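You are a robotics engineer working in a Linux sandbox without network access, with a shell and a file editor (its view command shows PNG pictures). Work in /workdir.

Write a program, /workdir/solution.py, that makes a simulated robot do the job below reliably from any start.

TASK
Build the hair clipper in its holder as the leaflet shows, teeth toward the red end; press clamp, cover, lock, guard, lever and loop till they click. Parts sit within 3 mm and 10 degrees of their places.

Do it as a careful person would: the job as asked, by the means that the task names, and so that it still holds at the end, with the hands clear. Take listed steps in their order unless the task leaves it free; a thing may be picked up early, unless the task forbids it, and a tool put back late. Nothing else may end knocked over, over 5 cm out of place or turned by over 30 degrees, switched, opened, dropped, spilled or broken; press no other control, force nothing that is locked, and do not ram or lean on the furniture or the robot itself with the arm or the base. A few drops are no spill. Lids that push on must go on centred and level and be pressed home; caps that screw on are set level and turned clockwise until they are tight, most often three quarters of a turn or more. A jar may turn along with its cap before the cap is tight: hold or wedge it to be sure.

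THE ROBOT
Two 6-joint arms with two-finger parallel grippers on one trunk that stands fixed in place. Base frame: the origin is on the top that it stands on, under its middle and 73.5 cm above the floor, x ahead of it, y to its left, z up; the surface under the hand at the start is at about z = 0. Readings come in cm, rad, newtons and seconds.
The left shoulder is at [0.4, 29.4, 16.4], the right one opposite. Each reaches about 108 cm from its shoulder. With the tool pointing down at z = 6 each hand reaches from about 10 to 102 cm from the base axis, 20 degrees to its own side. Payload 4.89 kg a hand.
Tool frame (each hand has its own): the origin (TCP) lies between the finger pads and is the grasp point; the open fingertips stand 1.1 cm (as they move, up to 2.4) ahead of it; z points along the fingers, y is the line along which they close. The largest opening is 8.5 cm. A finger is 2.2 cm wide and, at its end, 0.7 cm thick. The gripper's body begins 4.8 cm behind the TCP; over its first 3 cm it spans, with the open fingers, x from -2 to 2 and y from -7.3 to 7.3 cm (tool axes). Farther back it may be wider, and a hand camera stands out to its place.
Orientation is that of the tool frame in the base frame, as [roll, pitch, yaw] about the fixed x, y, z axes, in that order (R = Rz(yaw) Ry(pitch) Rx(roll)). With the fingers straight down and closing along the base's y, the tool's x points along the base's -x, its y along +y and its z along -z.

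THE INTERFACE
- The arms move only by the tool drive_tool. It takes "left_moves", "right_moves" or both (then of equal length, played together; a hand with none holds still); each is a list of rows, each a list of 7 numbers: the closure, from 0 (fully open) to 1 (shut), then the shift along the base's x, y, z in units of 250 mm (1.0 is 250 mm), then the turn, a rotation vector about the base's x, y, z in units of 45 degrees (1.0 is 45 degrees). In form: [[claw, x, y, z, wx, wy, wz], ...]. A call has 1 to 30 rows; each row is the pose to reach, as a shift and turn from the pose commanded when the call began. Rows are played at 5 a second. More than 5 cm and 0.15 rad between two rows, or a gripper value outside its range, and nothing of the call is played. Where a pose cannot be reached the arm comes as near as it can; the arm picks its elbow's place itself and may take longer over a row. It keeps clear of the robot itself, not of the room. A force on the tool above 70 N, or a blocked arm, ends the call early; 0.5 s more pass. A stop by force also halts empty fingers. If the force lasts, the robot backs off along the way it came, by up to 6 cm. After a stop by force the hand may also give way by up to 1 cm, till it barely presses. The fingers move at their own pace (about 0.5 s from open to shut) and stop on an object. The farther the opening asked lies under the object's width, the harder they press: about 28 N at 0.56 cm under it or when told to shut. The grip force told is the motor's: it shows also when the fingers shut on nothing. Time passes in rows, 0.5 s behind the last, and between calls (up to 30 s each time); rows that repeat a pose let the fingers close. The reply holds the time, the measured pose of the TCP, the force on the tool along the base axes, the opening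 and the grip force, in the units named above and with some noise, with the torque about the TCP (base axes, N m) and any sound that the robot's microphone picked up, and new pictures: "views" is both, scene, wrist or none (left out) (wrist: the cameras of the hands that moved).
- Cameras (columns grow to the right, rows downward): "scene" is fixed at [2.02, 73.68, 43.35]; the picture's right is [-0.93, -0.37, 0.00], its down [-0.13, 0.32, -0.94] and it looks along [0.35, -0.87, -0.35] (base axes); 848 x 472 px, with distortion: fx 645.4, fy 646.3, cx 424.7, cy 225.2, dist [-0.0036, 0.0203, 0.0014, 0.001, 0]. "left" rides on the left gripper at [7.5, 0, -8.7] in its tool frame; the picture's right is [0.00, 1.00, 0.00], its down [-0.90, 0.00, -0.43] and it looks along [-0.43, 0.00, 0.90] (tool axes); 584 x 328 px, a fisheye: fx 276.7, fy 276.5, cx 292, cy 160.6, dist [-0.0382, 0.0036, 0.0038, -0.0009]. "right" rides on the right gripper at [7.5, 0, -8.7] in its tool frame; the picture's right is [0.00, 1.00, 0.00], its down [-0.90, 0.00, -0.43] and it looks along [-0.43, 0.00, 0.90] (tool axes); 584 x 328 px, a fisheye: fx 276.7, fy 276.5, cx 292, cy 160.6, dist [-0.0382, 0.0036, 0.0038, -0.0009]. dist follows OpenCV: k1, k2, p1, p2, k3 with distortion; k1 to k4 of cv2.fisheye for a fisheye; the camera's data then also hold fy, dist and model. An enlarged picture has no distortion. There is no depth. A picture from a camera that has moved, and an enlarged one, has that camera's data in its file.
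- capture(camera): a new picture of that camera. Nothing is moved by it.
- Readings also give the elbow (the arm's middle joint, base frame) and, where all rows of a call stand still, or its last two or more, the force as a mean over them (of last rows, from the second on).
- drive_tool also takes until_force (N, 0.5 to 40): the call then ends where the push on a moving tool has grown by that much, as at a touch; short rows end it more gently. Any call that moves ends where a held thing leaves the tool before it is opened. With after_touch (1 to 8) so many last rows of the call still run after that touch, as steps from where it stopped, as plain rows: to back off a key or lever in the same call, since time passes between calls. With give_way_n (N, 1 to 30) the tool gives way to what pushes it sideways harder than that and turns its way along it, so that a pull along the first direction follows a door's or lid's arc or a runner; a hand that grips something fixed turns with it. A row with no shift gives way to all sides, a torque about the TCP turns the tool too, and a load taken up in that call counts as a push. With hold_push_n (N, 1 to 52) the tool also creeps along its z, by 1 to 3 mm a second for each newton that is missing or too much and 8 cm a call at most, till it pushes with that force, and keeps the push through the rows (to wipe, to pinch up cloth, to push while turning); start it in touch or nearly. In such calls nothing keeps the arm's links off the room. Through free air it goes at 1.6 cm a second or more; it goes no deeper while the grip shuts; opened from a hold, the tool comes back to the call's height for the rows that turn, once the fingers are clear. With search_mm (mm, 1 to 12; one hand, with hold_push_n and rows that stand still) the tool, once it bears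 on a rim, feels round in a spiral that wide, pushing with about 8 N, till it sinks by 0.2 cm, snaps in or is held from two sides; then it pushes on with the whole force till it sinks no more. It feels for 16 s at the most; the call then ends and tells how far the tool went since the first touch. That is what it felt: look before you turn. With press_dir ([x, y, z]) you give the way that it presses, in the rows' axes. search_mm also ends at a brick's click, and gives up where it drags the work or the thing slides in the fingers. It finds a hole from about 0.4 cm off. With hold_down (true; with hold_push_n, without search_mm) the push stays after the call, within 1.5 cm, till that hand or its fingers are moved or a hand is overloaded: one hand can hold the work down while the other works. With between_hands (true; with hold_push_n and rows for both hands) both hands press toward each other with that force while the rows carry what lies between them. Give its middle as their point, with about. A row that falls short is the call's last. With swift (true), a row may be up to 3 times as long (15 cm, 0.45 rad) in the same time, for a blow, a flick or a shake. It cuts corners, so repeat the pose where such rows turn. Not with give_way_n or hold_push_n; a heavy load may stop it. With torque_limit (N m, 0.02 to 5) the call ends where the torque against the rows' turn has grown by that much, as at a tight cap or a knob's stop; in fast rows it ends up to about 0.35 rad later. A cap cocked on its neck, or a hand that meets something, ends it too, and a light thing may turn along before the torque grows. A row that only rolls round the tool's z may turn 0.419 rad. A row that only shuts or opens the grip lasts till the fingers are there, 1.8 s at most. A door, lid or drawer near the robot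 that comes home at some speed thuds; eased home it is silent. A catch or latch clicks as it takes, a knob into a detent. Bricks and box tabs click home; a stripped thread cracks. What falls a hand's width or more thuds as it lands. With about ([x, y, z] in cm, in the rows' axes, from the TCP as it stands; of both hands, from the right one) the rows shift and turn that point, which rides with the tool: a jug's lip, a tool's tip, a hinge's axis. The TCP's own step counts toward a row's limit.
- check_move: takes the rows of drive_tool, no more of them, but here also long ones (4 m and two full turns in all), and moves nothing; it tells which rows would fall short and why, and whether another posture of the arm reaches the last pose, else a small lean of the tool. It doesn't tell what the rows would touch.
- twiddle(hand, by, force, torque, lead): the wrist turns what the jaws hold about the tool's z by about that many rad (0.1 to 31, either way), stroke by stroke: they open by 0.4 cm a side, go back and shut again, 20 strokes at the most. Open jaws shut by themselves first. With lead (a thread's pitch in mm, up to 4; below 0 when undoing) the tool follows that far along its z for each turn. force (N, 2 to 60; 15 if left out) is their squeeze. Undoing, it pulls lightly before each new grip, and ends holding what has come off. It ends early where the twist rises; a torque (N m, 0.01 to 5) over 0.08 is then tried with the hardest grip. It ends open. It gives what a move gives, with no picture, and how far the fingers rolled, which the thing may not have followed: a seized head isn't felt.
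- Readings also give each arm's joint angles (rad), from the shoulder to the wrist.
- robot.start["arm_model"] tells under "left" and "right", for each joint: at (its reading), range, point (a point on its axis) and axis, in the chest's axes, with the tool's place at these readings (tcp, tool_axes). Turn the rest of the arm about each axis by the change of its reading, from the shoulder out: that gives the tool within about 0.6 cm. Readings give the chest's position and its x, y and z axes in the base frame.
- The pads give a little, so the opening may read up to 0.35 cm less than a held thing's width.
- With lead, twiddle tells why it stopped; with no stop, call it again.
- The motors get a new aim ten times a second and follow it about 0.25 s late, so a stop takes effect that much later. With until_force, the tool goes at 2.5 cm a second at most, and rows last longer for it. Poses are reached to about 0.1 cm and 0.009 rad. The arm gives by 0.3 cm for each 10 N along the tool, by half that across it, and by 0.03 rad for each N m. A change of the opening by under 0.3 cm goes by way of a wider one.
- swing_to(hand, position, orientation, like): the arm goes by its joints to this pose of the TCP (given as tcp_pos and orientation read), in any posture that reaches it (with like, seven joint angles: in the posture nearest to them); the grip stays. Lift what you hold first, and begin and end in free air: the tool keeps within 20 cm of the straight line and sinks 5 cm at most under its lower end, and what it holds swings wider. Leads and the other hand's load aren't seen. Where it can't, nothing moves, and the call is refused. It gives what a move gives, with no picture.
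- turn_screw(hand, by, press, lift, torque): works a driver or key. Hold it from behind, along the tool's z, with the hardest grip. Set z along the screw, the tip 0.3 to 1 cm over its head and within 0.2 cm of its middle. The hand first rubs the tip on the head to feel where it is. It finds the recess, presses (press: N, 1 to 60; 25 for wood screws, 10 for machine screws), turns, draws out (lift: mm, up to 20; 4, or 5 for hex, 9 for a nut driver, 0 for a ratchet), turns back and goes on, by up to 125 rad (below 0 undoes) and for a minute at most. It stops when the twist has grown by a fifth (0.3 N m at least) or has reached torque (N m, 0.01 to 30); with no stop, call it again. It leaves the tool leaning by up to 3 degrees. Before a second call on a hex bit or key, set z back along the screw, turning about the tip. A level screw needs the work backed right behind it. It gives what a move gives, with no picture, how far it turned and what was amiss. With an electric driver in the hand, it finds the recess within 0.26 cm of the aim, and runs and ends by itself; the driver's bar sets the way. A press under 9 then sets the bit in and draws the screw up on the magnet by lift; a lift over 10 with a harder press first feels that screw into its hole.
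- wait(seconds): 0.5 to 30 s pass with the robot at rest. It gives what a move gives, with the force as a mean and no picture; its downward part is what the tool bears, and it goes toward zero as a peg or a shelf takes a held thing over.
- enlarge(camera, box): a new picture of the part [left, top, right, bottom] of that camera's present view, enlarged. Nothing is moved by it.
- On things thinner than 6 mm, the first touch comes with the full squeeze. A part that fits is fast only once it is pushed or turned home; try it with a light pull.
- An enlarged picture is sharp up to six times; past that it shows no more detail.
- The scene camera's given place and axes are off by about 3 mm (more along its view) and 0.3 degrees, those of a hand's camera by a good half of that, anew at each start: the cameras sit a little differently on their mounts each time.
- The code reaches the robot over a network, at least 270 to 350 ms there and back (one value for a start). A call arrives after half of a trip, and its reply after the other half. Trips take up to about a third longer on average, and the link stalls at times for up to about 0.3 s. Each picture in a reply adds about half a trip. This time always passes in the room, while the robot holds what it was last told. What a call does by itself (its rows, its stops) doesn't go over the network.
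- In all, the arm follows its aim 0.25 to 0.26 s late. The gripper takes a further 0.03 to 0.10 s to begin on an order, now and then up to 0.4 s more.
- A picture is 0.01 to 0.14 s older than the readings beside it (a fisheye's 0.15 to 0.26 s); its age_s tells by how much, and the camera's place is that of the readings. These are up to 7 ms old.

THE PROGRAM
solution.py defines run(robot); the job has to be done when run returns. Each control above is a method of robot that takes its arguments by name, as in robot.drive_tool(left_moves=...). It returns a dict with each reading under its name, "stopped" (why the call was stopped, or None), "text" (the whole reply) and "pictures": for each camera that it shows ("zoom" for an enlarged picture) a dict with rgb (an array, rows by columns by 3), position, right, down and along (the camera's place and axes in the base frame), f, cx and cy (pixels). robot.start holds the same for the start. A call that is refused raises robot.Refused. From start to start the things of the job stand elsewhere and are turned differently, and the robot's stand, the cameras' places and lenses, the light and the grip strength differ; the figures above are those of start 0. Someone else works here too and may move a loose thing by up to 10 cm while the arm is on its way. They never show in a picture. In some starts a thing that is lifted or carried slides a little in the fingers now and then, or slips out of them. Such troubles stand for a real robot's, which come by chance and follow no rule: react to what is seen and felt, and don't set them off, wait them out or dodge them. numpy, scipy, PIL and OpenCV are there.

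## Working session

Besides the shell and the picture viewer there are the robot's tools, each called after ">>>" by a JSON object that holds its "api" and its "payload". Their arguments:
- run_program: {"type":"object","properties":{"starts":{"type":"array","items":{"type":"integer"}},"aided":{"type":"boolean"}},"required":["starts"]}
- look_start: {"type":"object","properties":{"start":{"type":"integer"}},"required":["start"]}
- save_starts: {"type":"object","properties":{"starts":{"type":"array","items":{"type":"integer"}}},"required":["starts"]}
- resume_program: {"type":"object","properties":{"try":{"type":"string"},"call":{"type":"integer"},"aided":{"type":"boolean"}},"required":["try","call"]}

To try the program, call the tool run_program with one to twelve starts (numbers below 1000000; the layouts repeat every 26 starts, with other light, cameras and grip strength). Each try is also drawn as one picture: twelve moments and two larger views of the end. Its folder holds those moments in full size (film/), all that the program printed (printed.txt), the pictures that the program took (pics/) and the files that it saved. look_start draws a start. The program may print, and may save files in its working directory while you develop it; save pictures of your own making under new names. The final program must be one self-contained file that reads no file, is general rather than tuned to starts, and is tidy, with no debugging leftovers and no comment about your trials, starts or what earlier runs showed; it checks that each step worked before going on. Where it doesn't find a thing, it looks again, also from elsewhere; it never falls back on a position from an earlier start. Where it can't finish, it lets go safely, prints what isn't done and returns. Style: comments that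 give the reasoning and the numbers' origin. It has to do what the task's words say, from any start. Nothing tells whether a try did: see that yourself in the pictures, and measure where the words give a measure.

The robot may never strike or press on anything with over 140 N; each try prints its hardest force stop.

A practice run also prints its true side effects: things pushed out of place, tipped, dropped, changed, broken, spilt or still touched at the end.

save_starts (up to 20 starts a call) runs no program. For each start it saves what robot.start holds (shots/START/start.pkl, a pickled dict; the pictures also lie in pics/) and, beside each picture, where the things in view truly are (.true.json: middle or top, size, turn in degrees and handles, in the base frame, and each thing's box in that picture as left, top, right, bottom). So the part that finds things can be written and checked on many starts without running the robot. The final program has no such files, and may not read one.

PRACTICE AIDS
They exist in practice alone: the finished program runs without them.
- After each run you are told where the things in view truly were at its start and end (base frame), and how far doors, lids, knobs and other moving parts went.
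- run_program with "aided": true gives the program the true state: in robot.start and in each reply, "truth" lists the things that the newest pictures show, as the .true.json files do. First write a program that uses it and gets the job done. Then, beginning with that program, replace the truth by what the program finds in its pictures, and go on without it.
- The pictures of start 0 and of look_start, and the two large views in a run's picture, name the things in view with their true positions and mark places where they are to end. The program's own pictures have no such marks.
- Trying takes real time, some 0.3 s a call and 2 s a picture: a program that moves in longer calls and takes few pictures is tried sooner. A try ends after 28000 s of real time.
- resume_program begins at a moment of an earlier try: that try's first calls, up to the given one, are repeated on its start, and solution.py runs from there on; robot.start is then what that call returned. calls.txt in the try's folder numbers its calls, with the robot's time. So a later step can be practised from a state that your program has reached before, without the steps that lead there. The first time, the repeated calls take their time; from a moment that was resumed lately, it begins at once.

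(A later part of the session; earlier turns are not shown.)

```bash
cd /workdir && cat src/00_head.py src/10_geom.py src/40_arm.py src/50_room.py
```

```text
"""Builds the hair clipper in its holder, in the order of the leaflet.

Lengths are cm, angles degrees unless a name says otherwise. Each thing has a frame of its
own with z up from its foot and x toward the teeth of the finished clipper. The hand's frame
is the tool's turned upright: y along the closing line, z up, the camera on its -x side.
"""
from contextlib import suppress

import cv2
import numpy as np
from scipy.spatial import ConvexHull
from scipy.spatial.transform import Rotation


# ---------------------------------------------------------------- poses

def pose(x=0.0, y=0.0, z=0.0, yaw=0.0):
    """4x4 pose of an upright thing; cm and degrees."""
    T = np.eye(4)
    c, s = np.cos(np.radians(yaw)), np.sin(np.radians(yaw))
    T[:2, :2] = [[c, -s], [s, c]]
    T[:3, 3] = x, y, z
    return T


def pitch(angle):
    """A turn about y."""
    return twist([0, 0, 0, 0, np.radians(angle), 0])


def twist(v):
    """4x4 pose from a shift (cm) and a rotation vector (rad)."""
    T = np.eye(4)
    T[:3, :3] = Rotation.from_rotvec(v[3:]).as_matrix()
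    T[:3, 3] = v[:3]
    return T


def untwist(T):
    return np.r_[T[:3, 3], Rotation.from_matrix(T[:3, :3]).as_rotvec()]


def inv(T):
    return np.linalg.inv(T)


def apply(T, points):
    return np.asarray(points, float) @ T[:3, :3].T + T[:3, 3]


def yaw_of(T):
    return np.degrees(np.arctan2(T[1, 0] - T[0, 1], T[0, 0] + T[1, 1]))


def upright(T):
    return T[2, 2] > 0.99


def wrap(angle, period=360.0):
    return (angle + period / 2) % period - period / 2


def unit(v):
    return v / (np.linalg.norm(v, axis=-1, keepdims=True) + 1e-12)


# ---------------------------------------------------------------- shapes

CREASE, OUTLINE, MARK = 0, 1, 2
UP, DOWN = np.array([0, 0, 1.0]), np.array([0, 0, -1.0])


class Shape:
    """A thing as the cameras see it: edges to look for, and convex solids that hide them.

    An edge lies between two faces and may be rounded. A CREASE shows whenever one of
    its faces does, an OUTLINE only where the surface turns away, a MARK lies in a face.
    """

    def __init__(self, spacing):
        self.spacing = spacing
        self.edges = []
        self.solids = []
        self.corners = []

    def edge(self, a, b, n1, n2, radius=0.0, kind=CREASE):
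        self.edges.append(np.r_[a, b, n1, n2, radius, kind, self.spacing])

    def prism(self, outline, z0, z1, radius=0.0, smooth=False, creases=True, frame=None,
              edges="top side foot", solid=True):
        """The counter-clockwise outline drawn out from z0 to z1, its edges rounded by radius."""
        M = np.eye(3) if frame is None else np.array(frame, float).T
        P = np.array(outline, float)
        along = unit(np.roll(P, -1, 0) - P)
        out = np.c_[along[:, 1], -along[:, 0]]
        before = np.roll(out, 1, 0)
        core = P - radius * (out + before) / (1 + (out * before).sum(1))[:, None]
        up, kind = M[:, 2], CREASE if creases else OUTLINE
        for i in range(len(P)):
            a, b, n = core[i], core[(i + 1) % len(P)], M @ np.r_[out[i], 0]
            if "top" in edges:
                self.edge(M @ np.r_[a, z1 - radius], M @ np.r_[b, z1 - radius], n, up, radius, kind)
            if "foot" in edges:
                self.edge(M @ np.r_[a, z0 + radius], M @ np.r_[b, z0 + radius], n, -up, radius, kind)
            if "side" in edges:
                self.edge(M @ np.r_[a, z0 + radius], M @ np.r_[a, z1 - radius], n, M @ np.r_[before[i], 0],
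                          radius, OUTLINE if smooth else kind)
        if solid:
            normals = np.vstack([np.c_[out, np.zeros(len(P))], [0, 0, 1], [0, 0, -1]])
            self.solids.append((normals @ M.T, np.r_[(out * P).sum(1), z1, -z0] - 0.45 * radius - 0.01))
            self.corners.append(np.vstack([np.c_[P, np.full(len(P), z)] for z in (z0, z1)]) @ M.T)

    def box(self, x0, x1, y0, y1, z0, z1, radius=0.0, **options):
        (x0, x1), (y0, y1) = sorted((x0, x1)), sorted((y0, y1))
        self.prism([(x0, y0), (x1, y0), (x1, y1), (x0, y1)], z0, z1, radius, **options)

    def rod(self, x, y, r, z0, z1, radius=0.0, **options):
        self.prism(circle(x, y, r), z0, z1, radius, smooth=True, **options)

    def loft(self, rings):
        """A smooth skin over counter-clockwise rings, from the bottom up; only its outline shows."""
        R = np.array(rings, float)
        faces = unit(np.cross(np.roll(R, -1, 1)[:-1] - R[1:], np.roll(R, -1, 1)[1:] - R[:-1]))
        faces = np.concatenate([np.tile([0, 0, -1.0], (1, R.shape[1], 1)), faces,
                                np.tile([0, 0, 1.0], (1, R.shape[1], 1))])
        for k, i in np.ndindex(R.shape[:2]):
            self.edge(R[k, i], R[k, (i + 1) % R.shape[1]], faces[k, i], faces[k + 1, i], kind=OUTLINE)
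            if k:
                self.edge(R[k - 1, i], R[k, i], faces[k, i - 1], faces[k, i], kind=OUTLINE)
        self.corners.append(R.reshape(-1, 3))

    def mark(self, points, normal=(0, 0, 1), closed=True):
        P = np.array(points, float)
        for i in range(len(P) - (not closed)):
            self.edge(P[i], P[(i + 1) % len(P)], normal, normal, 0.0, MARK)

    def hole(self, x, y, r, z, normal=(0, 0, 1)):
        self.mark(np.c_[circle(x, y, r), np.full(20, z)], normal)

    def finish(self):
        """Spreads points along the edges."""
        E = np.array(self.edges)
        count = np.maximum(1, np.round(np.linalg.norm(E[:, 3:6] - E[:, :3], axis=1) / E[:, 14])).astype(int)
        E, share = np.repeat(E, count, axis=0), np.concatenate([(np.arange(n) + 0.5) / n for n in count])
        self.points = E[:, :3] + (E[:, 3:6] - E[:, :3]) * share[:, None]
        self.tangents = unit(E[:, 3:6] - E[:, :3])
        self.n1, self.n2, self.radius, self.kind = E[:, 6:9], E[:, 9:12], E[:, 12], E[:, 13]
        self.hull = np.vstack(self.corners)
        self.middle = (self.hull.min(0) + self.hull.max(0)) / 2
        self.reach = np.linalg.norm(self.hull - self.middle, axis=1).max()
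        cells = (np.array(list(np.ndindex(11, 11, 5))) - [5, 5, 2]) / [11, 11, 5]
        grid = self.middle + np.ptp(self.hull, axis=0) * cells
        self.inner = grid[np.any([(grid @ normals.T < offsets).all(1) for normals, offsets in self.solids], axis=0)]
        return self

    def pivot(self, T):
        """A level frame at the middle of the shape at T."""
        return pose(*apply(T, self.middle), yaw_of(T))

    def stance(self, T):
        """T shifted to stand on the table with its middle over the origin."""
        return pose(*-apply(T, self.middle)[:2], -apply(T, self.hull)[:, 2].min()) @ T

    def tumbled(self):
        """Its stances on a side, on an end and upside down: on faces of its hull that have its weight over them."""
        centre, faces = self.inner.mean(0), ConvexHull(self.hull).equations
        heights = -faces @ np.r_[centre, 1]
        feet = centre + heights[:, None] * faces[:, :3]
        stable = (np.c_[feet, np.ones(len(feet))] @ faces.T < 1e-3).all(1)
        for down in [(0, 0, 1), (0, 1, 0), (0, -1, 0), (1, 0, 0), (-1, 0, 0)]:
            k = np.argmax(stable * (faces[:, :3] @ down))
            # Nothing comes to rest with its weight three times as high as it need be.
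            if faces[k, :3] @ down > 0.8 and (down[2] or heights[k] < 3 * heights.min()):
                axis = unit(np.cross(faces[k, :3], [1e-6, 0, -1]))
                yield self.stance(twist(np.r_[0, 0, 0, axis * np.arccos(np.clip(-faces[k, 2], -1, 1))]))

    def hides(self, points, eye):
        """Which points (own frame) have one of the solids between them and the eye."""
        ray = eye - points
        start = points + 0.03 * unit(ray)
        hidden = np.zeros(len(points), bool)
        for normals, offsets in self.solids:
            room, speed = offsets - start @ normals.T, ray @ normals.T
            t = room / np.where(np.abs(speed) < 1e-9, 1e-9, speed)
            enter = np.where(speed <= -1e-9, t, 0).max(1)
            leave = np.where(speed > -1e-9, t, 1).min(1)
            hidden |= np.maximum(enter, 0) < leave
        return hidden

    def facing(self, eye):
        """The points as an eye (own frame) sees them on the rounded edges, and which of them face it."""
        view = unit(eye - self.points)
        front1, front2 = (self.n1 * view).sum(1) > 0.02, (self.n2 * view).sum(1) > 0.02
        between = unit(self.n1 + self.n2)
        grazing = unit(np.cross(self.tangents, view))
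        grazing *= np.sign((grazing * between).sum(1))[:, None]
        outline = front1 != front2
        points = self.points + self.radius[:, None] * np.where(outline[:, None], grazing, between)
        return points, outline | (front1 & front2 & (self.kind != OUTLINE))


def circle(x, y, r, n=20):
    a = np.arange(n) * 2 * np.pi / n
    r = r / np.cos(np.pi / n)
    return np.c_[x + r * np.cos(a), y + r * np.sin(a)]


ALONG_X = [(0, 0, 1), (0, -1, 0), (1, 0, 0)]    # outline in (z, -y), drawn out along x
ALONG_Y = [(1, 0, 0), (0, 0, 1), (0, -1, 0)]    # outline in (x, z), drawn out along -y


# ---------------------------------------------------------------- one arm

UPRIGHT = np.diag([-1.0, 1, -1, 1])     # between the tool's frame and the hand's
CAMERA_LEAN = np.radians(25.42)
CAMERA = np.array([[0, np.cos(CAMERA_LEAN), np.sin(CAMERA_LEAN), -7.5], [1, 0, 0, 0],
                   [0, np.sin(CAMERA_LEAN), -np.cos(CAMERA_LEAN), 8.73], [0, 0, 0, 1]])     # as built, hand's frame
OPEN = 8.5
WRIST_OFFSET = 13.4     # the tool stands this far beside the plane of the arm (arm_model)
HAND_BALLS, FINGER_BALLS = 14, slice(6, 14)
WRIST_RANGE = 172.0     # the last joint's range is 175 degrees
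OUT_OF_REACH = "out of reach"


def tip_depth(width):
    """How far the fingertips lie under the TCP: each rides on a 5.75 cm link, 1.1 cm deep when open."""
    return np.sqrt(5.749 ** 2 - (width / 2 - 0.55) ** 2) - 3.3


class Stopped(Exception):
    """A move through what should have been free air did not get to its end."""


class Slipped(Stopped):
    """What the hand held has left it."""


class Arm:
    """Moves one hand and takes its camera's pictures."""

    def __init__(self, robot, name):
        self.robot, self.name = robot, name
        self.side = 1 if name == "left" else -1
        self.base = np.array(robot.start["arm_model"][name]["point"][0][:2], float)
        self.heard = ""
        self.read(robot.start)
        self.aim = self.pose.copy()
        self.opening = OPEN
        self.lens = robot.start["pictures"][name]
        self.mount = np.eye(4)      # how the camera really sits, from where it should

    def read(self, reply):
        self.reply = reply
        self.heard += " ".join(line for line in reply["text"].splitlines() if line.startswith("heard"))
        tool = np.eye(4)
        tool[:3, :3] = Rotation.from_euler("xyz", reply[self.name + "_orientation"]).as_matrix()
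        tool[:3, 3] = reply[self.name + "_tcp_pos"]
        self.pose = tool @ UPRIGHT
        self.width = reply[self.name + "_width"]
        self.force = np.array(reply.get(self.name + "_mean force", reply[self.name + "_wrist_force"]), float)
        self.joints = np.array(reply[self.name + "_joint angles"], float)

    def heading(self, T):
        """The way that the arm's plane points when the hand is at T."""
        dx, dy = T[:2, 3] - self.base
        return np.degrees(np.arctan2(dy, dx) + self.side * np.arcsin(min(1, WRIST_OFFSET / np.hypot(dx, dy))))

    def wrist(self, T):
        return wrap(yaw_of(T) - self.heading(T))

    def balls(self, T, opening):
        """Hand and arm at T as balls (x, y, z, radius), the hand's first; None where the arm can't reach."""
        hand = [(0, 0, z, 4.3) for z in (9, 13, 17, 21, 25)] + [(-8.2, 0, 9.5, 3.3)]
        for side in (1, -1):
            hand += [(0, side * (opening / 2 + 0.3), z, 1.2) for z in (-1.2, 0.5)]
            hand += [(0, side * (opening / 2 + 1.5), 2.8, 2.0), (0, side * (4.2 + 0.12 * opening), 6.2, 2.3)]
        hand = np.array(hand, float)
        hand[:, :3] = apply(T, hand[:, :3])
        # Link lengths are those of arm_model: 24.2 and 10 to the wrist, forearm 39.2, upper arm 42.5.
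        head = apply(T, [0, 0, 24.2])
        plane = pose(*self.base, 16.4, self.heading(pose(*head)))
        along = plane[:3, :3].T @ T[:3, 2]
        link = 10 * unit(np.array([along[2], 0, -along[0]]))     # square to the hand, in the arm's plane
        x, _, z = apply(inv(plane), head) - link
        span = np.hypot(x, z)
        if not 15 < span < 80.5:
            return None
        rise = np.arctan2(z, x) + np.arccos((span ** 2 + 42.5 ** 2 - 39.2 ** 2) / (2 * span * 42.5))
        ex, ez, y = 42.5 * np.cos(rise), 42.5 * np.sin(rise), -self.side * WRIST_OFFSET
        joints = np.array([(x + link[0], y, z + link[2], 4.5), (x, y, z, 5), (x, 0, z, 4.5), (ex, 0, ez, 5.5),
                           (ex, y, ez, 6.5), (0, y, 0, 6.5), (0, 0, 0, 7), (0, 0, -14, 7)])
        links = np.vstack([np.linspace(a, b, 2 + int(np.linalg.norm(b - a) / 5)) for a, b in zip(joints, joints[1:])])
        links[:, :3] = apply(plane, links[:, :3])
        return np.vstack([hand, links])

    def line(self, A, B, step=4.0):
        """Poses from A to B, eased at both ends; the wrist turns the way that its stops allow."""
        leans = [untwist(pose(yaw=-yaw_of(T)) @ T)[3:] for T in (A, B)]

        def at(f):
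            T = pose(*(A[:3, 3] + f * (B[:3, 3] - A[:3, 3])))
            yaw = self.heading(T) + self.wrist(A) + f * (self.wrist(B) - self.wrist(A))
            return T @ pose(yaw=yaw) @ twist(np.r_[0, 0, 0, leans[0] + f * (leans[1] - leans[0])])

        def steps(a, b):
            """A row may turn by 0.15 rad, and near the arm's base the heading changes fast."""
            if np.linalg.norm(untwist(inv(at(a)) @ at(b))[3:]) < 0.145:
                return [at(b)]
            return steps(a, (a + b) / 2) + steps((a + b) / 2, b)
        turn = np.r_[leans[1] - leans[0], np.radians(self.heading(B) + self.wrist(B) - self.heading(A) - self.wrist(A))]
        pace = np.ones(1 + int(max(np.linalg.norm((B - A)[:3, 3]) / step, np.linalg.norm(turn) / 0.12)))
        if len(pace) > 1:
            pace = np.r_[0.4, pace, 0.4]
        marks = np.r_[0, np.cumsum(pace) / pace.sum()]
        return [T for a, b in zip(marks, marks[1:]) for T in steps(a, b)]

    def rows(self, poses):
        return [[float(x) for x in (1 - self.opening / OPEN, *(T[:3, 3] - self.aim[:3, 3]) / 25,
                                    *untwist(T @ inv(self.aim))[3:] / (np.pi / 4))] for T in poses]

    def play(self, poses, **options):
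        """Drives through the poses; gives why that was stopped, or None."""
        for first in range(0, len(poses), 30):
            part = poses[first:first + 30]
            try:
                self.read(self.robot.drive_tool(**{self.name + "_moves": self.rows(part)}, **options))
            except self.robot.Refused as refusal:
                raise Stopped(f"the {self.name} arm refused a move: {refusal}") from refusal
            self.aim, why = part[-1], self.reply["stopped"]
            if not why and OUT_OF_REACH in self.reply["text"]:      # that, too, ends a call
                why = OUT_OF_REACH
            if why:
                self.aim = self.pose.copy()
                if "left the tool" in why:
                    raise Slipped(f"a part slipped out of the {self.name} hand")
                return why
        return None

    def path(self, goals, step=4.0):
        poses = [self.aim]
        for goal in goals:
            poses += self.line(poses[-1], goal, step)
        return poses[1:]

    def can_reach(self, *goals):
        """Whether the robot, which knows its own body best, would get through these poses."""
        poses = self.path(goals)
        rows = np.array(self.rows(poses[::-1 - len(poses) // 30][::-1]))
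        for before, turn in zip(rows[:, 4:], rows[1:, 4:]):     # here a turn past 180 degrees has to be written as such
            turn[:] = min(turn, turn - 8 * unit(turn), key=lambda other: np.linalg.norm(other - before))
        with suppress(self.robot.Refused):
            return "fall short" not in self.robot.check_move(**{self.name + "_moves": rows.tolist()})["text"]
        return False

    def go(self, *goals, step=4.0, **options):
        """Through free air by way of these poses."""
        why = self.play(self.path(goals, step) + [goals[-1]], **options)
        if why not in (None, OUT_OF_REACH) or np.linalg.norm(self.pose[:3, 3] - goals[-1][:3, 3]) > 1.0:
            self.aim = self.pose.copy()
            raise Stopped(f"the {self.name} hand did not get where it should: {why}")

    def trim(self, goal, tolerance=0.04, tries=8):
        """The joints stick and land up to 0.1 cm off, but the readings are exact: correct until they agree."""
        for _ in range(tries):
            shift, turn = goal[:3, 3] - self.pose[:3, 3], untwist(goal @ inv(self.pose))[3:]
            close = np.linalg.norm(shift[:2]) < tolerance and abs(shift[2]) < 0.08 and np.abs(turn).max() < 0.012
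            if close or np.linalg.norm(self.force) > 4:     # where something is in the way, it would only push
                return
            at = pose(*self.aim[:3, 3])
            if self.play([at @ twist(0.8 * np.r_[shift, turn]) @ inv(at) @ self.aim]):
                return

    def fingers(self, opening):
        self.opening = float(np.clip(opening, 0, OPEN))
        with suppress(Slipped):     # the width tells whether they have closed on something
            self.play([self.aim] * 2)

    def advance(self, way, force, step=0.15):
        """Moves by way (base axes) until the push has grown by force. The stop comes 0.25 s late, which with
        rows of 0.15 cm is 0.19 cm or 6 N."""
        start, way, count = self.aim, np.array(way, float), int(np.ceil(np.linalg.norm(way) / step))
        why = self.play([pose(*way * k / count) @ start for k in range(1, count + 1)], until_force=force)
        if why not in (None, OUT_OF_REACH):
            # After a touch the robot's aim stays on the line.
            self.aim = pose(*unit(way) * (unit(way) @ (self.pose - start)[:3, 3])) @ start

    def feel_round(self):
        """Lets a thing that bears on a rim find its way in."""
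        self.play([self.aim] * 3, hold_push_n=8, search_mm=2)
        self.aim = self.pose.copy()

    def view_of(self, picture):
        """The camera's pose is taken from the tool's readings, so that what is seen and what is reached agree."""
        return View(picture, self.pose @ CAMERA @ self.mount, [(hand_shape(self.width), self.pose)])

    def look(self):
        return self.view_of(self.robot.capture(camera=self.name)["pictures"][self.name])

    def look_at(self, point, radius):
        """An enlarged picture of what lies within radius of the point."""
        whole = View(self.lens, self.pose @ CAMERA @ self.mount)
        half = np.clip(radius * whole.scale(point), 45, whole.size[1] / 2)
        middle = np.clip(whole.project(point), half, whole.size - half)
        box = [int(x) for x in np.r_[middle - half, middle + half]]
        return self.view_of(self.robot.enlarge(camera=self.name, box=box)["pictures"]["zoom"])
# ---------------------------------------------------------------- keeping clear

LEAFLET_SECTION = [(-9.65, 0), (9.65, 0), (5.65, 26.5)]     # its stand from the side, (y, z)
LEAFLET_HALF_WIDTH = 21.0
PEDESTAL = np.array([(0, 0, z, 5.0) for z in (2, 6, 10, 14)] + [(-1, 0, z, 3.0) for z in range(18, 60, 5)])
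BUILT_HEIGHT = 7.2      # of the holder with the whole clipper in it
CARRY_HEIGHT = 8.5      # of the lowest thing that moves with the hand


def gap_between(balls, others):
    return (np.linalg.norm(balls[:, None, :3] - others[:, :3], axis=2) - balls[:, 3:] - others[:, 3]).min()


def gap_to(balls, T, ends, section):
    """Least gap from balls to a counter-clockwise convex section (y, z), drawn out along x between the ends."""
    p = apply(inv(T), balls[:, :3])
    side = np.roll(section, -1, 0) - np.array(section)
    q = p[:, None, 1:] - section
    foot = np.clip((q * side).sum(2) / (side ** 2).sum(1), 0, 1)[..., None] * side
    across = np.linalg.norm(q - foot, axis=2).min(1)
    across[(side[:, 0] * q[..., 1] > side[:, 1] * q[..., 0]).all(1)] *= -1
    along = np.maximum(ends[0] - p[:, 0], p[:, 0] - ends[1])
    distance = np.where((across > 0) & (along > 0), np.hypot(across, along), np.maximum(across, along))
    return (distance - balls[:, 3]).min()


def gap_to_box(balls, T, low, high):
    return gap_to(balls, T, (low[0], high[0]),
                  [(low[1], low[2]), (high[1], low[2]), (high[1], high[2]), (low[1], high[2])])


class Room:
    """What a moving arm has to keep clear of; the robot itself guards only against its own body."""

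    def __init__(self, arms):
        self.arms = arms
        self.leaflets = []
        # Walls stand just beyond the table's right and front edges; until seen, they are taken to be near.
        self.right, self.front = arms[1].base[1] - 8, 68.0

    def rest_pose(self, arm):
        """High up and turned inward, which swings the shoulder's motor back and out of the other hand's way."""
        return pose(*arm.base, 0, -arm.side * 45) @ pose(26, -arm.side * WRIST_OFFSET, 67)

    def clearance(self, arm, T, opening, load=None, other_at=None):
        """The room to spare (cm) with the hand at T and the other at rest: toward the room, and toward the robot."""
        balls = arm.balls(T, opening)
        if balls is None or abs(arm.wrist(T)) > WRIST_RANGE:
            return np.array([-10.0, -10.0])
        hand, own, body = balls[:HAND_BALLS], balls[-12:], np.delete(balls[:-4], FINGER_BALLS, axis=0)
        if load is not None:
            balls = np.vstack([np.c_[apply(T, load), np.full(len(load), 0.5)], balls])
        other = self.arms[arm is self.arms[0]]
        others = other.balls(self.rest_pose(other) if other_at is None else other_at, OPEN)
        # The table's height is known exactly, so a little room toward it is as good as much elsewhere.
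        room = [4 * ((body[:, 2] - body[:, 3]).min() - 1.4), (balls[:-4, 1] - balls[:-4, 3]).min() - (self.right - 2),
                self.front + 2 - (balls[:, 0] + balls[:, 3]).max()]
        room += [gap_to(balls, leaflet, (-LEAFLET_HALF_WIDTH, LEAFLET_HALF_WIDTH), LEAFLET_SECTION) - 0.7
                 for leaflet in self.leaflets]
        # The margins toward the robot's own parts are those at which check_move begins to object.
        robot = [gap_between(balls, others) - 2.0, gap_between(balls, PEDESTAL), gap_between(hand, own) - 2.0]
        return np.array([min(room), min(robot)])

    def ease(self, arm, T):
        """For choosing among poses that would all serve: the room to spare, of which 1 cm is enough."""
        return min(1, *self.clearance(arm, T, OPEN))

    def route(self, arm, goal, load=None):
        """Poses that lead to the goal: back along the fingers and up, across over everything low, and in again."""
        start, other = arm.aim, self.arms[arm is self.arms[0]]
        lowest = np.vstack([[(x, y, -2.5) for x in (-1.1, 1.1) for y in (-5, 5)]] + ([] if load is None else [load]))

        def raised(T, height, way):
            return pose(*way * max(0, height - apply(T, lowest)[:, 2].min()) / way[2]) @ T

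        def leaving(T, height):
            stops = [T] if upright(T) else [T, raised(T, 4, T[:3, 2])]
            return stops + [raised(stops[-1], height, UP)]

        def spare(T):
            return self.clearance(arm, T, arm.opening, load, other.aim)

        def passable(stops, need):
            return all((spare(T) >= need).all() for A, B in zip(stops, stops[1:]) for T in arm.line(A, B, 3.0))
        if np.linalg.norm(np.cross(goal[:3, 3] - start[:3, 3], goal[:3, 2])) < 1.0 and \
                np.linalg.norm(untwist(inv(start) @ goal)[3:]) < 0.2:
            return [goal]
        ways = []
        for height in (CARRY_HEIGHT, 15, 30, 45, 56):
            out, down = leaving(start, height), leaving(goal, height)[::-1]
            ways.append(out + down)
            for x, y, wrist in np.ndindex(3, 5, 2):
                via = pose(20 + 10 * x, 12 * y - 24, max(height + 2.5, min(out[-1][2, 3], down[0][2, 3])))
                ways.append(out + [via @ pose(yaw=arm.heading(via) + arm.wrist((out[-1], down[0])[wrist]))] + down)
        ways.sort(key=lambda way: len(way) + sum(np.linalg.norm((A - B)[:3, 3]) for A, B in zip(way, way[1:])))
        at_ends = np.minimum(spare(start), spare(goal))
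        for enough, less in ((1.0, 0.3), (0.0, 0.6), (-1.0, 1.0)):
            for way in ways:
                if passable(way, np.minimum(enough, at_ends - less)):
                    return way[1:]
        raise Stopped(f"the {arm.name} hand has no free way")
```

```bash
cd /workdir && cat src/60_holds.py; sed -n 1,250p src/80_job.py
```

```text
# ---------------------------------------------------------------- choosing a hold

SPARE_OPENING = 1.2     # the fingers come down this much wider than the part
LOOK_HEIGHT = 10.0      # over the grip: from there the camera has the part near the middle of its picture
LEANS = (-30, 60)       # how far the hand can lean at the table, toward its camera and away from it
FINGER_WIDTH = 2.2


def fingertips(hand, width):
    """The two ends of the line on which the fingertips end."""
    return apply(hand, [(x, 0, -tip_depth(width)) for x in (-FINGER_WIDTH / 2, FINGER_WIDTH / 2)])


def can_lean(hand):
    """Whether a hand at the table can stand like this, give or take the stance of a part that lies on a bevel."""
    lean = np.degrees(np.arctan2(-hand[2, 0], hand[2, 2]))
    return abs(hand[2, 1]) < 0.3 and LEANS[0] - 8 < lean < LEANS[1] + 8


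class Hold:
    """A way to take a part. turn: by how much it is taken as turned, where that looks the same. lean: of the hand
    against the part's own z. skew: of the fingers against the part's sides; they square it as they close. Only
    the part's own grip with no lean or skew is direct: with any other the part is first moved to a better spot,
    and stood upright on the way."""

    def __init__(self, part, arm, turn, crosswise, flip, lean, skew):
        self.part, self.arm, self.turn = part, arm, pose(yaw=turn)
        tips, self.width = part.cross if crosswise else part.grip
        # The hand leans about the part's middle, so that the pads cover it from any side.
        middle = pose(*tips[:2, 3], part.shape.middle[2], yaw_of(tips) + flip + skew)
        self.tips = middle @ pitch(lean) @ pose(z=tips[2, 3] - middle[2, 3])
        self.widest = (self.width + FINGER_WIDTH * np.sin(np.radians(abs(skew)))) / np.cos(np.radians(skew))
        self.opening = self.widest + SPARE_OPENING
        self.key = (arm.name, crosswise, (turn + flip + skew) % 360, lean)
        self.direct = not (crosswise or lean or skew)
        # Unflipped, the camera looks from the tail, with most of the shell in sight.
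        self.cost = int(flip > 0) if self.direct else \
            20 + crosswise + abs(lean) / 5 + abs(lean - np.clip(lean, *LEANS)) + abs(skew) / 2
        self.held = self.imprint = None     # once taken: the part's pose in the hand, and how it looks there
        self.misses = self.snaps_before = 0

    def hand(self, place):
        """The hand for the part at place. The fingertips may brush the table (3 N), or they ride up over a plate."""
        hand = place @ self.turn @ self.tips @ pose(z=tip_depth(self.width))
        return pose(z=max(0, -0.12 - fingertips(hand, self.width)[:, 2].min())) @ hand

    def approach(self, place):
        """The hand's way in: where it looks from, where it looks again, just over the part, and at it."""
        hand = self.hand(place)
        top = apply(place, self.part.shape.hull)[:, 2].max()
        above = pose(z=top + 0.3 - fingertips(hand, self.width)[:, 2].min()) @ hand
        return hand @ pose(z=LOOK_HEIGHT), above @ pose(z=1.2), above, hand

    def trouble(self, hand, room, boxes):
        """What counts against this hand pose, from 0 up; infinite where it can't be. boxes: what stands around."""
        if not can_lean(hand):
            return np.inf
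        way = [hand @ pose(z=z) for z in (0, 5, LOOK_HEIGHT)]
        to_room, to_robot = np.min([room.clearance(self.arm, T, self.opening) for T in way], axis=0)
        # The robot's balls are up to 3 cm too large, and it tells itself what it can't reach: worth asking, at last.
        if to_room < 0 or to_robot < -3:
            return np.inf
        balls = np.vstack([self.arm.balls(T, self.opening)[:-4] for T in way])
        crowded = min((gap_to_box(balls, *box) for box in boxes), default=1.0)
        return 2 * max(0, 2 - min(to_room, to_robot)) + 25 * (to_robot < 0) + 60 * max(0, 0.3 - crowded)

    def trouble_at(self, place, room, boxes, seat):
        """The same for taking the part from its place, and to its seat."""
        trouble = self.trouble(self.hand(place), room, boxes)
        if self.direct and trouble < np.inf:
            at_seat = room.clearance(self.arm, self.hand(seat @ inv(self.turn)), self.opening).min()
            trouble += 2 * max(0, 2 - at_seat) if at_seat > 0 else np.inf
        return trouble

    def setting_down(self, leans):
        """The hand that has the held part on the table, as near to upright as these leans allow, and the stance
        that the part then takes. From up to 30 degrees off, it tips onto its foot by itself."""
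        stance, upright_at = self.part.shape.stance, np.degrees(np.arctan2(-self.held[0, 2], self.held[2, 2]))
        wanted = (wrap(upright_at + turn) for turn in (0, 90, -90, 180))
        resting_at = next((lean for lean in wanted if leans[0] - 31 < lean < leans[1] + 31), upright_at)
        hand = stance(pitch(np.clip(resting_at, *leans)) @ self.held) @ inv(self.held)
        hand = pose(z=max(0, -fingertips(hand, self.width)[:, 2].min())) @ hand
        return hand, stance(pitch(resting_at) @ self.held)


def on_the_rest(part, place):
    return part.on_rest and upright(place) and place[2, 3] > REST_HEIGHT / 2


def holds_of(part, arms):
    return [Hold(part, arm, 360 * k // part.fold, crosswise, flip, lean, skew)
            for arm in arms for k in range(part.fold) for crosswise in (False, True) for flip in (0, 180)
            for lean in range(-165, 181, 15) for skew in (0, 22, -22)]


def best_hold(holds, place, room, boxes, seat, arm_at_work):
    best, least = None, np.inf
    for hold in sorted(holds, key=lambda hold: hold.cost + 2 * (hold.arm is not arm_at_work)):
        cost = hold.cost + 2 * (hold.arm is not arm_at_work)
        if cost < least:
            cost += hold.trouble_at(place, room, boxes, seat)
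            if cost < least:
                best, least = hold, cost
    return best
# ---------------------------------------------------------------- the job

SQUEEZE = 0.8           # the fingers are asked this far under the part's width, for their full force
GIVE = 0.03             # cm by which the arm gives for each newton
HOME = 0.13             # a part that is felt to stop higher than this over its seat is not on it
FOUND = 0.42            # the least share of a part's edges that counts as seeing it
AROUND = np.array([(0, 0), (1, 0), (-1, 0), (0, 1), (0, -1)])
LEAFLET_CORNERS = np.array([(x, y, z) for x in (-LEAFLET_HALF_WIDTH, LEAFLET_HALF_WIDTH) for y, z in LEAFLET_SECTION])


class Failed(Exception):
    """A step did not work."""


def camera_over(point, yaw, distance):
    """The upright hand's pose that has the point in the middle of its camera's picture."""
    camera = pose(yaw=yaw) @ CAMERA
    return pose(*(point - camera[:3, 2] * distance - camera[:3, 3]), yaw)


def spiral(count, step, phase):
    """Points spread evenly from the middle outward, as the seeds of a sunflower."""
    turns = 2.4 * np.arange(count) + phase
    return step * np.sqrt(np.arange(count))[:, None] * np.c_[np.cos(turns), np.sin(turns)]


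class Job:
    def __init__(self, robot):
        self.robot = robot
        self.arms = [Arm(robot, "left"), Arm(robot, "right")]
        self.room = Room(self.arms)
        self.parts = leaflet_steps()
        self.holder = holder_shape()
        self.holder_at = None
        self.shell_in_holder = SHELL_IN_HOLDER
        self.built = []
        self.lying = {}     # where the parts on the table were last seen
        self.lost_at = {}   # where a part that is missing was last known to be
        self.missed = []    # (part, point): where a close look did not find it
        self.rest = {}      # where thin parts have lain, and so where their rest stands
        self.holds = []     # the ways to take the part whose turn it is
        self.hold = None    # that of them by which it is in the hand

    def seat_of(self, part):
        return self.holder_at @ self.shell_in_holder @ part.seat

    def travel(self, goal, **options):
        load = None if self.hold is None else apply(self.hold.held, self.hold.part.box)
        self.arm.go(*self.room.route(self.arm, goal, load), step=4.0 if load is None else 3.0, **options)

    def use(self, arm):
        """One arm works while the other rests."""
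        if arm is not self.arm:
            self.travel(self.room.rest_pose(self.arm))
            self.arm = arm

    # ------------------------------------------------------------ looking round

    def survey(self):
        """Each arm in turn looks over its half of the table and learns how its camera sits."""
        for arm in self.arms:
            arm.go(pose(z=max(0, 34 - arm.pose[2, 3])) @ arm.pose)      # well over the leaflets, 26.5 cm high
        wide, found = [], []
        for arm in self.arms[::-1]:
            self.use(arm)
            for x, y in ((30, 25), (26, 8), (34, 15)):
                self.travel(pose(x, y * arm.side, 50))
                wide.append(arm.look())
                self.room.leaflets = find_leaflets(wide)
                if self.holder_at is None:
                    self.holder_at = find_holder(wide[-1], self.holder)
                if self.room.leaflets and self.holder_at is not None:
                    break
            else:
                raise Failed("the holder or the leaflet is not to be seen")
            self.room.right = find_right_edge(wide[0], self.arms[1].base)
            self.room.front = apply(self.room.leaflets[0], LEAFLET_CORNERS)[:, 0].max()
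            found += self.sweep(self.parts)
            self.calibrate()
        share_out(found, self.lying)

    def sweep(self, parts):
        """Sightings on this arm's half of the table: from outside and from inside, to see round the arm's base."""
        side, found = self.arm.side, []
        for hand, y in ((pose(25, 8 * side, 50, 90 * side), 14), (pose(34, 42.2 * side + 3.7, 50, -90 * side), 34)):
            self.travel(hand)
            for x in (15, 48):
                found += self.sight(np.array([x, y * side, 0.0]), 22, parts)
        return found

    def sight(self, point, radius, parts):
        view = self.arm.look_at(point, radius)
        balls = np.vstack([arm.balls(arm.pose, arm.opening)[6:] for arm in self.arms] + [PEDESTAL])
        solids = [(LEAFLET_CORNERS, T) for T in self.room.leaflets] + [(self.holder.hull, self.holder_at)]
        found = sightings(view, free_table(view, self.room, balls, solids), parts)
        for missed, point in self.missed:
            found = [(merit * (0.7 if part is missed and np.linalg.norm(apply(T, part.shape.middle) - point) < 3 else 1),
                      part, T) for merit, part, T in found]
        return found

    def search(self, part):
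        """Looks round where the part was last known to be, and then over the whole table."""
        if sum(missed is part for missed, _ in self.missed) > 6:
            raise Failed("it is not to be found where a hand can get at it")
        self.arm.opening = OPEN
        if part in self.lost_at:
            x, y = self.lost_at.pop(part)
            over = [pose(x, y, 34, yaw) @ pose(-back) for back in (6, 14) for yaw in (0, 45, -45, 90, -90, 135, -135)]
            with suppress(Stopped):     # to look, any pose near there will do
                self.travel(max(over, key=lambda T: self.room.ease(self.arm, T)))
            share_out([s for s in self.sight(np.array([x, y, 0]), 15, [part]) if s[0] > 0.4], self.lying)
        if part not in self.lying:
            found = []
            for arm in sorted(self.arms, key=lambda arm: arm is not self.arm):
                self.use(arm)
                found += self.sweep(self.parts[len(self.built):])
            self.lying = {}
            share_out(found, self.lying)
        if part not in self.lying:
            raise Failed("it is nowhere to be seen")

    def calibrate(self):
        """Finds how the camera sits on its mount, and the holder's exact place, from four sides of the holder."""
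        arm, views = self.arm, []
        arm.opening = OPEN
        sides = [(camera_over(apply(self.holder_at, [x, 0, 2]), yaw_of(self.holder_at) + turn, distance), x, distance)
                 for x, turn, distance in ((0, 90, 26), (6, 0, 18), (-6, 180, 18), (0, -90, 26))]
        for T, x, distance in sorted(sides, key=lambda side: arm.wrist(side[0]) * arm.side):
            point = apply(self.holder_at, [x, 0, 2])
            options = [camera_over(point, yaw_of(T) + turn, distance + more) for more in (0, 8) for turn in (0, 25, -25)]
            self.travel(max(options, key=lambda T: self.room.ease(arm, T)))
            view = arm.look_at(point, distance / 2)
            views.append((view, view.camera, place_of(view, self.holder, self.holder_at, 1.5, (-2, 0, 2))[0]))
        # The mount is off by about 0.15 cm and 3 mrad; the holder stands level on the table.
        spread, u = np.array([0.2, 0.2, 0.3, 0.005, 0.005, 0.005, 0.5, 0.5, 0.03, 0, 0, 0.02]), np.zeros(12)
        start = views[0][2]

        def misfit(u):
            misses = []
            for (view, camera, _), (points, pixels, normals, _) in zip(views, seen):
                view.camera = camera @ twist(u[:6])
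                miss = view.project(apply(start @ twist(u[6:]), points)) - pixels
                misses.append((miss * normals).sum(1) / view.scale(start[:3, 3]))
            return np.concatenate(misses)
        for first, reach, tolerance in ((True, 0.1, 0.2), (False, 0.1, 0.04), (False, 0.08, 0.03)):
            seen = []
            for view, camera, alone in views:
                view.camera = camera @ twist(u[:6])
                seen.append(matches(view, self.holder, alone if first else start @ twist(u[6:]), reach))
            u = settle(misfit, np.concatenate([s[3] for s in seen]), u, spread, tolerance)
        arm.mount, self.holder_at = arm.mount @ twist(u[:6]), start @ twist(u[6:])

    # ------------------------------------------------------------ picking up

    def boxes_around(self, part):
        boxes = [(T, other.low, other.high) for other, T in self.lying.items() if other is not part]
        boxes += [(T, other.low - [0, 0, REST_HEIGHT], other.high * [1, 1, 0]) for other, T in self.rest.items()
                  if not (other is part and part in self.lying and on_the_rest(part, self.lying[part]))]
        boxes.append((self.holder_at, (-11.5, -4.5, 0), (11.5, 4.5, 1.2)))
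        return boxes + [(self.holder_at, (-11.5, -3.5, 0), (10.5, 3, BUILT_HEIGHT))]

    def choose(self, part):
        """The best hold that the robot, too, finds in reach; its arm is then the one at work."""
        place, boxes = self.lying[part], self.boxes_around(part)
        while hold := best_hold(self.holds, place, self.room, boxes, self.seat_of(part), self.arm):
            self.use(hold.arm)
            self.arm.opening, (look, *rest) = hold.opening, hold.approach(place)
            with suppress(Stopped):
                if self.arm.can_reach(*self.room.route(self.arm, look), *rest):
                    return hold
            self.holds = [other for other in self.holds if other.key != hold.key]
        self.holds = holds_of(part, self.arms)
        self.lose(part, doubt=True)
        return None

    def lose(self, part, doubt):
        """The part is to be sought anew. doubt: what was taken for it may be something else."""
        middle = apply(self.lying.pop(part), part.shape.middle)
        self.lost_at[part] = middle[:2]
        if doubt:
            self.missed.append((part, middle))

    def back_off(self):
        """Leaves a spot on the table along the fingers, with their opening as it is."""
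        if self.arm.aim[2, 3] < 6:
            self.arm.go(self.arm.aim @ pose(z=8), step=3.0)

    def pick(self, part):
        """One try at taking the part from the table. A hold that has failed counts as worse from then on."""
        self.back_off()
        if part not in self.lying:
            self.search(part)
        hold = self.choose(part)
        if hold is None:
            return
        with suppress(Stopped):
            self.arm.opening = min(OPEN, hold.width + 3)
            self.travel(hold.approach(self.lying[part])[0])
            looker = self.arm
            again = self.recognise(part) and self.choose(part)
            if not again or self.arm is not looker:     # each arm goes by what its own camera sees
                return
            hold = again
            if self.grasp(part, hold):
                return
        for other in self.holds:
            other.cost += 12 * (other.key == hold.key)
        if part.fallen and part in self.lying:
            self.lose(part, doubt=False)

    def recognise(self, part):
        """Looks at where the part was last seen, and notes where it lies now."""
        view = self.arm.look_at(apply(self.lying[part], part.shape.middle), part.shape.reach + 2)
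        T, quality = recognised(view, part, self.lying[part])
        if quality > FOUND:
            self.lying[part] = T
        else:
            self.lose(part, doubt=True)
        return quality > FOUND

    def close_view(self, part, T):
        return self.arm.look_at(apply(T, part.shape.middle), min(7, part.shape.reach + 1))

    def grasp(self, part, hold):
        """Down to just over the part, a last look, further down and close; tells whether the part is held."""
        arm, shape, T = self.arm, part.shape, self.lying[part]
        self.travel(hold.approach(T)[1], until_force=8)
        T, quality = fit(self.close_view(part, T), shape, T, [0.2, 0.2, 0, 0, 0, 0.05], about=shape.pivot(T))
        if quality < FOUND:
            return False
        _, _, above, hand = hold.approach(T)
        arm.go(above)
        arm.trim(above, 0.07)
        if not self.close_on(hold, hand):
            return False
        if on_the_rest(part, self.lying.pop(part)):
            self.rest[part] = T
        part.taken_from.append(apply(T, shape.middle))
        # The pads have centred and squared it; it still lies at its level.
        moved = arm.pose @ inv(hand)
        T = pose(*apply(moved, T[:3, 3])[:2], T[2, 3], yaw_of(moved)) @ pose(*-T[:3, 3]) @ T @ hold.turn
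        view = self.close_view(part, T)
        T, _ = fit(view, shape, T, [0.1, 0.1, 0, 0, 0, 0.02], about=shape.pivot(T))
        hold.held, hold.imprint = inv(arm.pose) @ T, imprint(view, shape, T)
        return True

    def close_on(self, hold, hand):
        """Feels its way down to the hand pose and closes the fingers; tells whether they have the part."""
        arm, opening = self.arm, self.arm.opening
```

```bash
cd /workdir && sed -n 251,500p src/80_job.py; ls runs/030_start14 | head -100
```

```text
        arm.advance(hand[:3, 3] - arm.pose[:3, 3], 5, 0.4)
        if np.linalg.norm(hand[:3, 3] - arm.pose[:3, 3]) < 0.4:
            arm.trim(hand, 0.06, 4)
            arm.fingers(hold.width - SQUEEZE)
            if self.holding(hold):
                self.hold, hold.snaps_before = hold, arm.heard.count("snap")
                return True
            arm.fingers(opening)
        return False

    def holding(self, hold):
        return hold.width - 0.35 < self.arm.width < hold.widest + 0.35

    def let_go(self, spare):
        self.arm.fingers(self.hold.widest + spare)
        self.hold = None

    def in_fingers(self, view):
        """Notes where the part is in the hand now; tells whether it is still fit to be built in."""
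        hold, hand = self.hold, self.arm.pose
        about = hand @ pose(*apply(hold.held, hold.part.shape.middle))
        # It has stayed, slid down or along, or turned about the closing line. One picture can't tell a mix of these
        # from none, and as highlights wander, each has to fit better by a margin.
        guesses = [(pose(), [0.03, 0.03, 0, 0, 0, 0.005], 0)]
        guesses += [(pose(z=-z), [0.015, 0.03, 0.15, 0, 0, 0.005], 0.12) for z in (0.25, 0.5, 0.75, 1)]
        guesses += [(pose(x), [0.15, 0.03, 0, 0, 0, 0.005], 0.15) for x in (-0.3, 0.3)]
        guesses += [(pitch(turn), [0.05, 0.03, 0.05, 0, 0.1, 0.005], 0.22) for turn in (-24, -12, 12, 24)]
        held, best = hold.held, 0.35
        for move, spread, margin in guesses:
            T, quality = fit(view, hold.imprint, about @ move @ inv(about) @ hand @ held, spread, about=about @ move)
            if quality - margin > best:
                hold.held, best = inv(hand) @ T, quality - margin
        return best > 0.35 and abs(hold.held[0, 2]) < 0.1

    def free_spots(self, hand, resting, choosy):
        """Spots for the held part, the nearest first. choosy: only those where the best next hold is easy, and
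        away from where the part has been taken from, as it may have been out of reach there."""
        arm, hold, part = self.arm, self.hold, self.hold.part
        boxes, seat, load = self.boxes_around(part), self.seat_of(part), apply(hold.held, part.box)
        following = [other for other in self.holds if can_lean(other.hand(resting))]
        least = min((other.cost for other in following), default=0)
        following = [other for other in following if other.cost < least + 8]
        spots = [(np.hypot(*(arm.pose[:2, 3] - (x, y))) + abs(turn) / 30, pose(x, y, 0, yaw_of(arm.pose) + turn))
                 for x in range(14, 53, 3) for y in range(-33, 34, 3) for turn in range(-135, 181, 45)]
        for _, spot in sorted(spots, key=lambda spot: spot[0]):
            if choosy and min(np.hypot(*(spot[:2, 3] - point[:2])) for point in part.taken_from) < 6:
                continue
            balls = np.c_[apply(spot @ resting, part.box), np.full(len(part.box), 3.0 if choosy else 1.5)]
            if any(gap_to_box(balls, *box) < 0 for box in boxes) or hold.trouble(spot @ hand, self.room, boxes) > 3:
                continue
            if choosy and all(other.trouble_at(spot @ resting, self.room, boxes, seat) > 1 for other in following):
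                continue
            with suppress(Stopped):
                if arm.can_reach(*self.room.route(arm, pose(z=2) @ spot @ hand, load), spot @ hand):
                    yield spot

    def move_aside(self):
        """Sets the held part down on a free spot, as near to upright as the hand can lean."""
        arm, hold, part = self.arm, self.hold, self.hold.part
        self.back_off()
        self.holds = holds_of(part, self.arms)
        for leans, choosy in ((LEANS, True), (LEANS, False), ((0, 0), False)):
            hand, resting = hold.setting_down(leans)
            spot = next(self.free_spots(hand, resting, choosy), None)
            if spot is not None:
                break
        else:
            raise Failed("there is no free spot to set it down")
        self.travel(pose(z=2) @ spot @ hand)
        arm.advance([0, 0, -2.3], 3)
        if not upright(arm.pose @ hold.held) or arm.pose[2, 3] > hand[2, 3] + 0.5:
            part.fallen = True
        self.let_go(SPARE_OPENING)
        self.lying[part] = spot @ resting

    # ------------------------------------------------------------ building in

    def site(self, view, built, hiders=()):
        """Where this picture has the holder and the shell. Taken from the same picture as the part in the hand,
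        what is left of the camera's error drops out between them."""
        shell = self.parts[0]
        hiders = list(hiders) + [(part.shape, self.seat_of(part)) for part in built[1:]]
        in_holder = [(shell.shape, self.seat_of(shell))] if built else []
        H, _ = fit(view, self.holder, self.holder_at, [0.05, 0.05, 0, 0, 0, 0.003], hiders + in_holder)
        S = H @ self.shell_in_holder
        if built:
            # It has 0.1 cm of play. Its parallel edges invite a fit that is off by a wall's thickness, so any
            # other than the one from where it was last seen has to be clearly better.
            centred = H @ SHELL_IN_HOLDER
            starts = [(S, 0)] + [(centred @ pose(x, y), 0.05) for x, y in 0.1 * AROUND]
            fits = [(*fit(view, shell.shape, T, [0.05, 0.05, 0, 0, 0, 0.005], hiders), margin) for T, margin in starts]
            fits = [(T, share - margin) for T, share, margin in fits
                    if np.linalg.norm((T - centred)[:2, 3]) < 0.17 and (share > FOUND or not margin)]
            S, _ = max(fits, key=lambda f: f[1], default=(centred, 0))
        return H, S

    def site_view(self, part, point):
        return self.arm.look_at(point, 6.5 if part.shape.reach > 5 else 4.5)

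    def seat_seen(self, view, part):
        hiders = [(part.shape, self.arm.pose @ self.hold.held)]
        _, S = self.site(view, self.built, hiders)
        if part.name == "guard":
            # It clips onto the steel plate, which has some play on its pins.
            plate, lock = self.built[-2:]
            hiders.append((lock.shape, S @ lock.seat))
            S = fit(view, plate.shape, S @ plate.seat, [0.05, 0.1, 0, 0, 0, 0.02], hiders)[0] @ inv(plate.seat)
        return S @ part.seat

    def lower(self, part, goal):
        """Brings the hand down to the goal; tells whether the part is home."""
        arm = self.arm

        def gap():
            return arm.pose[2, 3] - goal[2, 3] - part.drop

        def clicked():
            return arm.heard.count("snap") > self.hold.snaps_before

        def entered(x, y):
            above = pose(x, y, part.entry + 0.3) @ goal
            arm.go(above)
            arm.trim(above)
            if part.on_tab:
                arm.advance([0, 0, -0.75], 2, 0.06)
                return gap() < part.entry - 0.3 or clicked()
            arm.advance([0, 0, -part.entry - 0.6], 5 if part.clicks else 3)
            return gap() < HOME or clicked()

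        # Feeling round takes 8 N, too much for a tab: there the hole is sought by light touches.
        tries = spiral(9, 0.05, 2.0 * self.hold.misses) if part.on_tab else np.zeros((2, 2))
        if not any(entered(x, y) for x, y in tries):
            if part.on_tab:
                return False
            arm.feel_round()
        if not part.clicks:
            return gap() < HOME
        # At some 24 N the parts begin to slide in the fingers, and the guard levers the lock off.
        for force in (9, 14):
            if not clicked() and gap() > -0.4:
                arm.advance([0, 0, -gap() - 0.2 - GIVE * force], force, 0.1)
        if not clicked():
            # Where the push has tipped the clipper, the catch may take as it comes level again.
            arm.go(pose(z=max(0.3, gap() + 0.3)) @ goal, step=0.15)
            if clicked():
                arm.go(goal, step=0.15)
        return clicked()

    def insert(self, part):
        """One try at putting the held part on its seat and letting go; tells whether it is there."""
        arm, hold, hover = self.arm, self.hold, pose(z=5 if part.on_tab else part.entry + 1.5)
        self.travel(hover @ self.seat_of(part) @ inv(hold.held))
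        if not self.holding(hold):
            raise Slipped(f"the {part.name} is no longer in the hand")
        view = self.site_view(part, apply(arm.pose @ hold.held, part.shape.middle) - [0, 0, hover[2, 3] / 2.5])
        hold.direct = self.in_fingers(view)
        if not (hold.direct and self.lower(part, self.seat_seen(view, part) @ inv(hold.held))):
            return False
        hand = arm.pose
        self.let_go(0.6)
        arm.go(pose(z=2) @ arm.aim)
        arm.opening = OPEN
        arm.go(pose(z=2.5) @ arm.aim)
        if part.clicks or self.seated(part):
            self.built.append(part)
            return True
        # It lies askew where it was let go: it is taken out, and taken anew from the table.
        arm.opening, hold.direct = hold.width + 0.6, False
        arm.go(pose(z=2) @ hand)
        if not self.close_on(hold, hand):
            raise Slipped(f"the {part.name} is not where it was let go")
        return False

    def seated(self, part):
        """Whether a part that has no click is on its seat: no other pose may fit the picture better."""
        shape, view = part.shape, self.site_view(part, apply(self.seat_of(part), part.shape.middle))
        H, S = self.site(view, self.built + [part])
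        T, quality = fit(view, shape, S @ part.seat, [0.15, 0.15, 0, 0.02, 0.02, 0.05])
        for roll, tilt in ((0, 0), (0.2, 0), (-0.2, 0), (0, 0.2), (0, -0.2)):
            about = shape.pivot(T) @ twist([0, 0, 0.3 if roll or tilt else part.entry, roll, tilt, 0])
            U, better = fit(view, shape, about @ inv(shape.pivot(T)) @ T, [0.2, 0.2, 0.05, 0.05, 0.05, 0.05],
                            about=about)
            if quality < 0.3 or better > quality + 0.1 and apart(shape, U, T) > 0.3:
                return False
        self.shell_in_holder = inv(H) @ S
        return True

    def press_again(self):
        """After the sound of a catch that opens: presses the catches of the head home again, with shut fingertips."""
        arm = self.arm
        for _ in range(3):
            if "pop" not in self.arms[0].heard + self.arms[1].heard:
                return
            self.arms[0].heard = self.arms[1].heard = ""
            for part in [part for part in self.built if part.name in ("cover", "lock", "guard")]:
                top = apply(self.seat_of(part), [min(0, part.grip[0][0, 3]), 0, part.high[2]])
                arm.opening = 0
                self.travel(pose(*top, yaw_of(arm.aim)) @ pose(z=tip_depth(0) + 1))
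                arm.advance([0, 0, -1.6], 9, 0.1)
        raise Failed("a catch keeps opening")

    def build_in(self, part):
        self.holds = holds_of(part, self.arms)
        for _ in range(30):
            try:
                if self.hold is None:
                    self.pick(part)
                elif not self.hold.direct or self.hold.misses == 3:
                    self.move_aside()
                else:
                    self.hold.misses += 1
                    if self.insert(part):
                        return
            except Slipped:
                self.hold, part.fallen = None, True
                self.lost_at[part] = self.arm.pose[:2, 3]
            except Stopped:
                pass    # the next round goes on from where the hand has got to
        raise Failed("it would not go in")

    def run(self):
        troubles = (Failed, Stopped, self.robot.Refused)
        try:
            self.survey()
            for part in self.parts[len(self.built):]:
                self.build_in(part)
                self.press_again()
        except troubles as trouble:
            print(f"Stopped: {trouble}. Not built in:", ", ".join(part.name for part in self.parts[len(self.built):]))
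        with suppress(*troubles):
            if self.hold is not None:
                self.move_aside()
            self.travel(self.room.rest_pose(self.arm))


def run(robot):
    Job(robot).run()
001_-_survey.jpg
001_-_survey.pkl
002_-_sight.jpg
002_-_sight.pkl
003_-_sight.jpg
003_-_sight.pkl
004_-_sight.jpg
004_-_sight.pkl
005_-_sight.jpg
005_-_sight.pkl
006_-_calibrate.jpg
006_-_calibrate.pkl
007_-_calibrate.jpg
007_-_calibrate.pkl
008_-_calibrate.jpg
008_-_calibrate.pkl
009_-_calibrate.jpg
009_-_calibrate.pkl
010_-_survey.jpg
010_-_survey.pkl
011_-_sight.jpg
011_-_sight.pkl
012_-_sight.jpg
012_-_sight.pkl
013_-_sight.jpg
013_-_sight.pkl
014_-_sight.jpg
014_-_sight.pkl
015_-_calibrate.jpg
015_-_calibrate.pkl
016_-_calibrate.jpg
016_-_calibrate.pkl
017_-_calibrate.jpg
017_-_calibrate.pkl
018_-_calibrate.jpg
018_-_calibrate.pkl
019_shell_recognise.jpg
019_shell_recognise.pkl
020_shell_grasp.jpg
020_shell_grasp.pkl
021_shell_recognise.jpg
021_shell_recognise.pkl
022_shell_sight.jpg
022_shell_sight.pkl
023_shell_recognise.jpg
023_shell_recognise.pkl
024_shell_grasp.jpg
024_shell_grasp.pkl
025_shell_grasp.jpg
025_shell_grasp.pkl
026_shell_insert.jpg
026_shell_insert.pkl
027_shell_seated.jpg
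027_shell_seated.pkl
028_slider_recognise.jpg
028_slider_recognise.pkl
029_slider_grasp.jpg
029_slider_grasp.pkl
030_slider_grasp.jpg
030_slider_grasp.pkl
031_slider_insert.jpg
031_slider_insert.pkl
032_slider_seated.jpg
032_slider_seated.pkl
033_board_recognise.jpg
033_board_recognise.pkl
034_board_grasp.jpg
034_board_grasp.pkl
035_board_grasp.jpg
035_board_grasp.pkl
036_board_insert.jpg
036_board_insert.pkl
037_board_seated.jpg
037_board_seated.pkl
038_motor_recognise.jpg
038_motor_recognise.pkl
039_motor_grasp.jpg
039_motor_grasp.pkl
040_motor_grasp.jpg
040_motor_grasp.pkl
041_motor_recognise.jpg
041_motor_recognise.pkl
042_motor_grasp.jpg
042_motor_grasp.pkl
043_motor_grasp.jpg
043_motor_grasp.pkl
044_motor_insert.jpg
044_motor_insert.pkl
045_motor_seated.jpg
045_motor_seated.pkl
046_battery_recognise.jpg
046_battery_recognise.pkl
047_battery_grasp.jpg
047_battery_grasp.pkl
048_battery_grasp.jpg
048_battery_grasp.pkl
049_battery_insert.jpg
049_battery_insert.pkl
050_battery_seated.jpg
050_battery_seated.pkl
```

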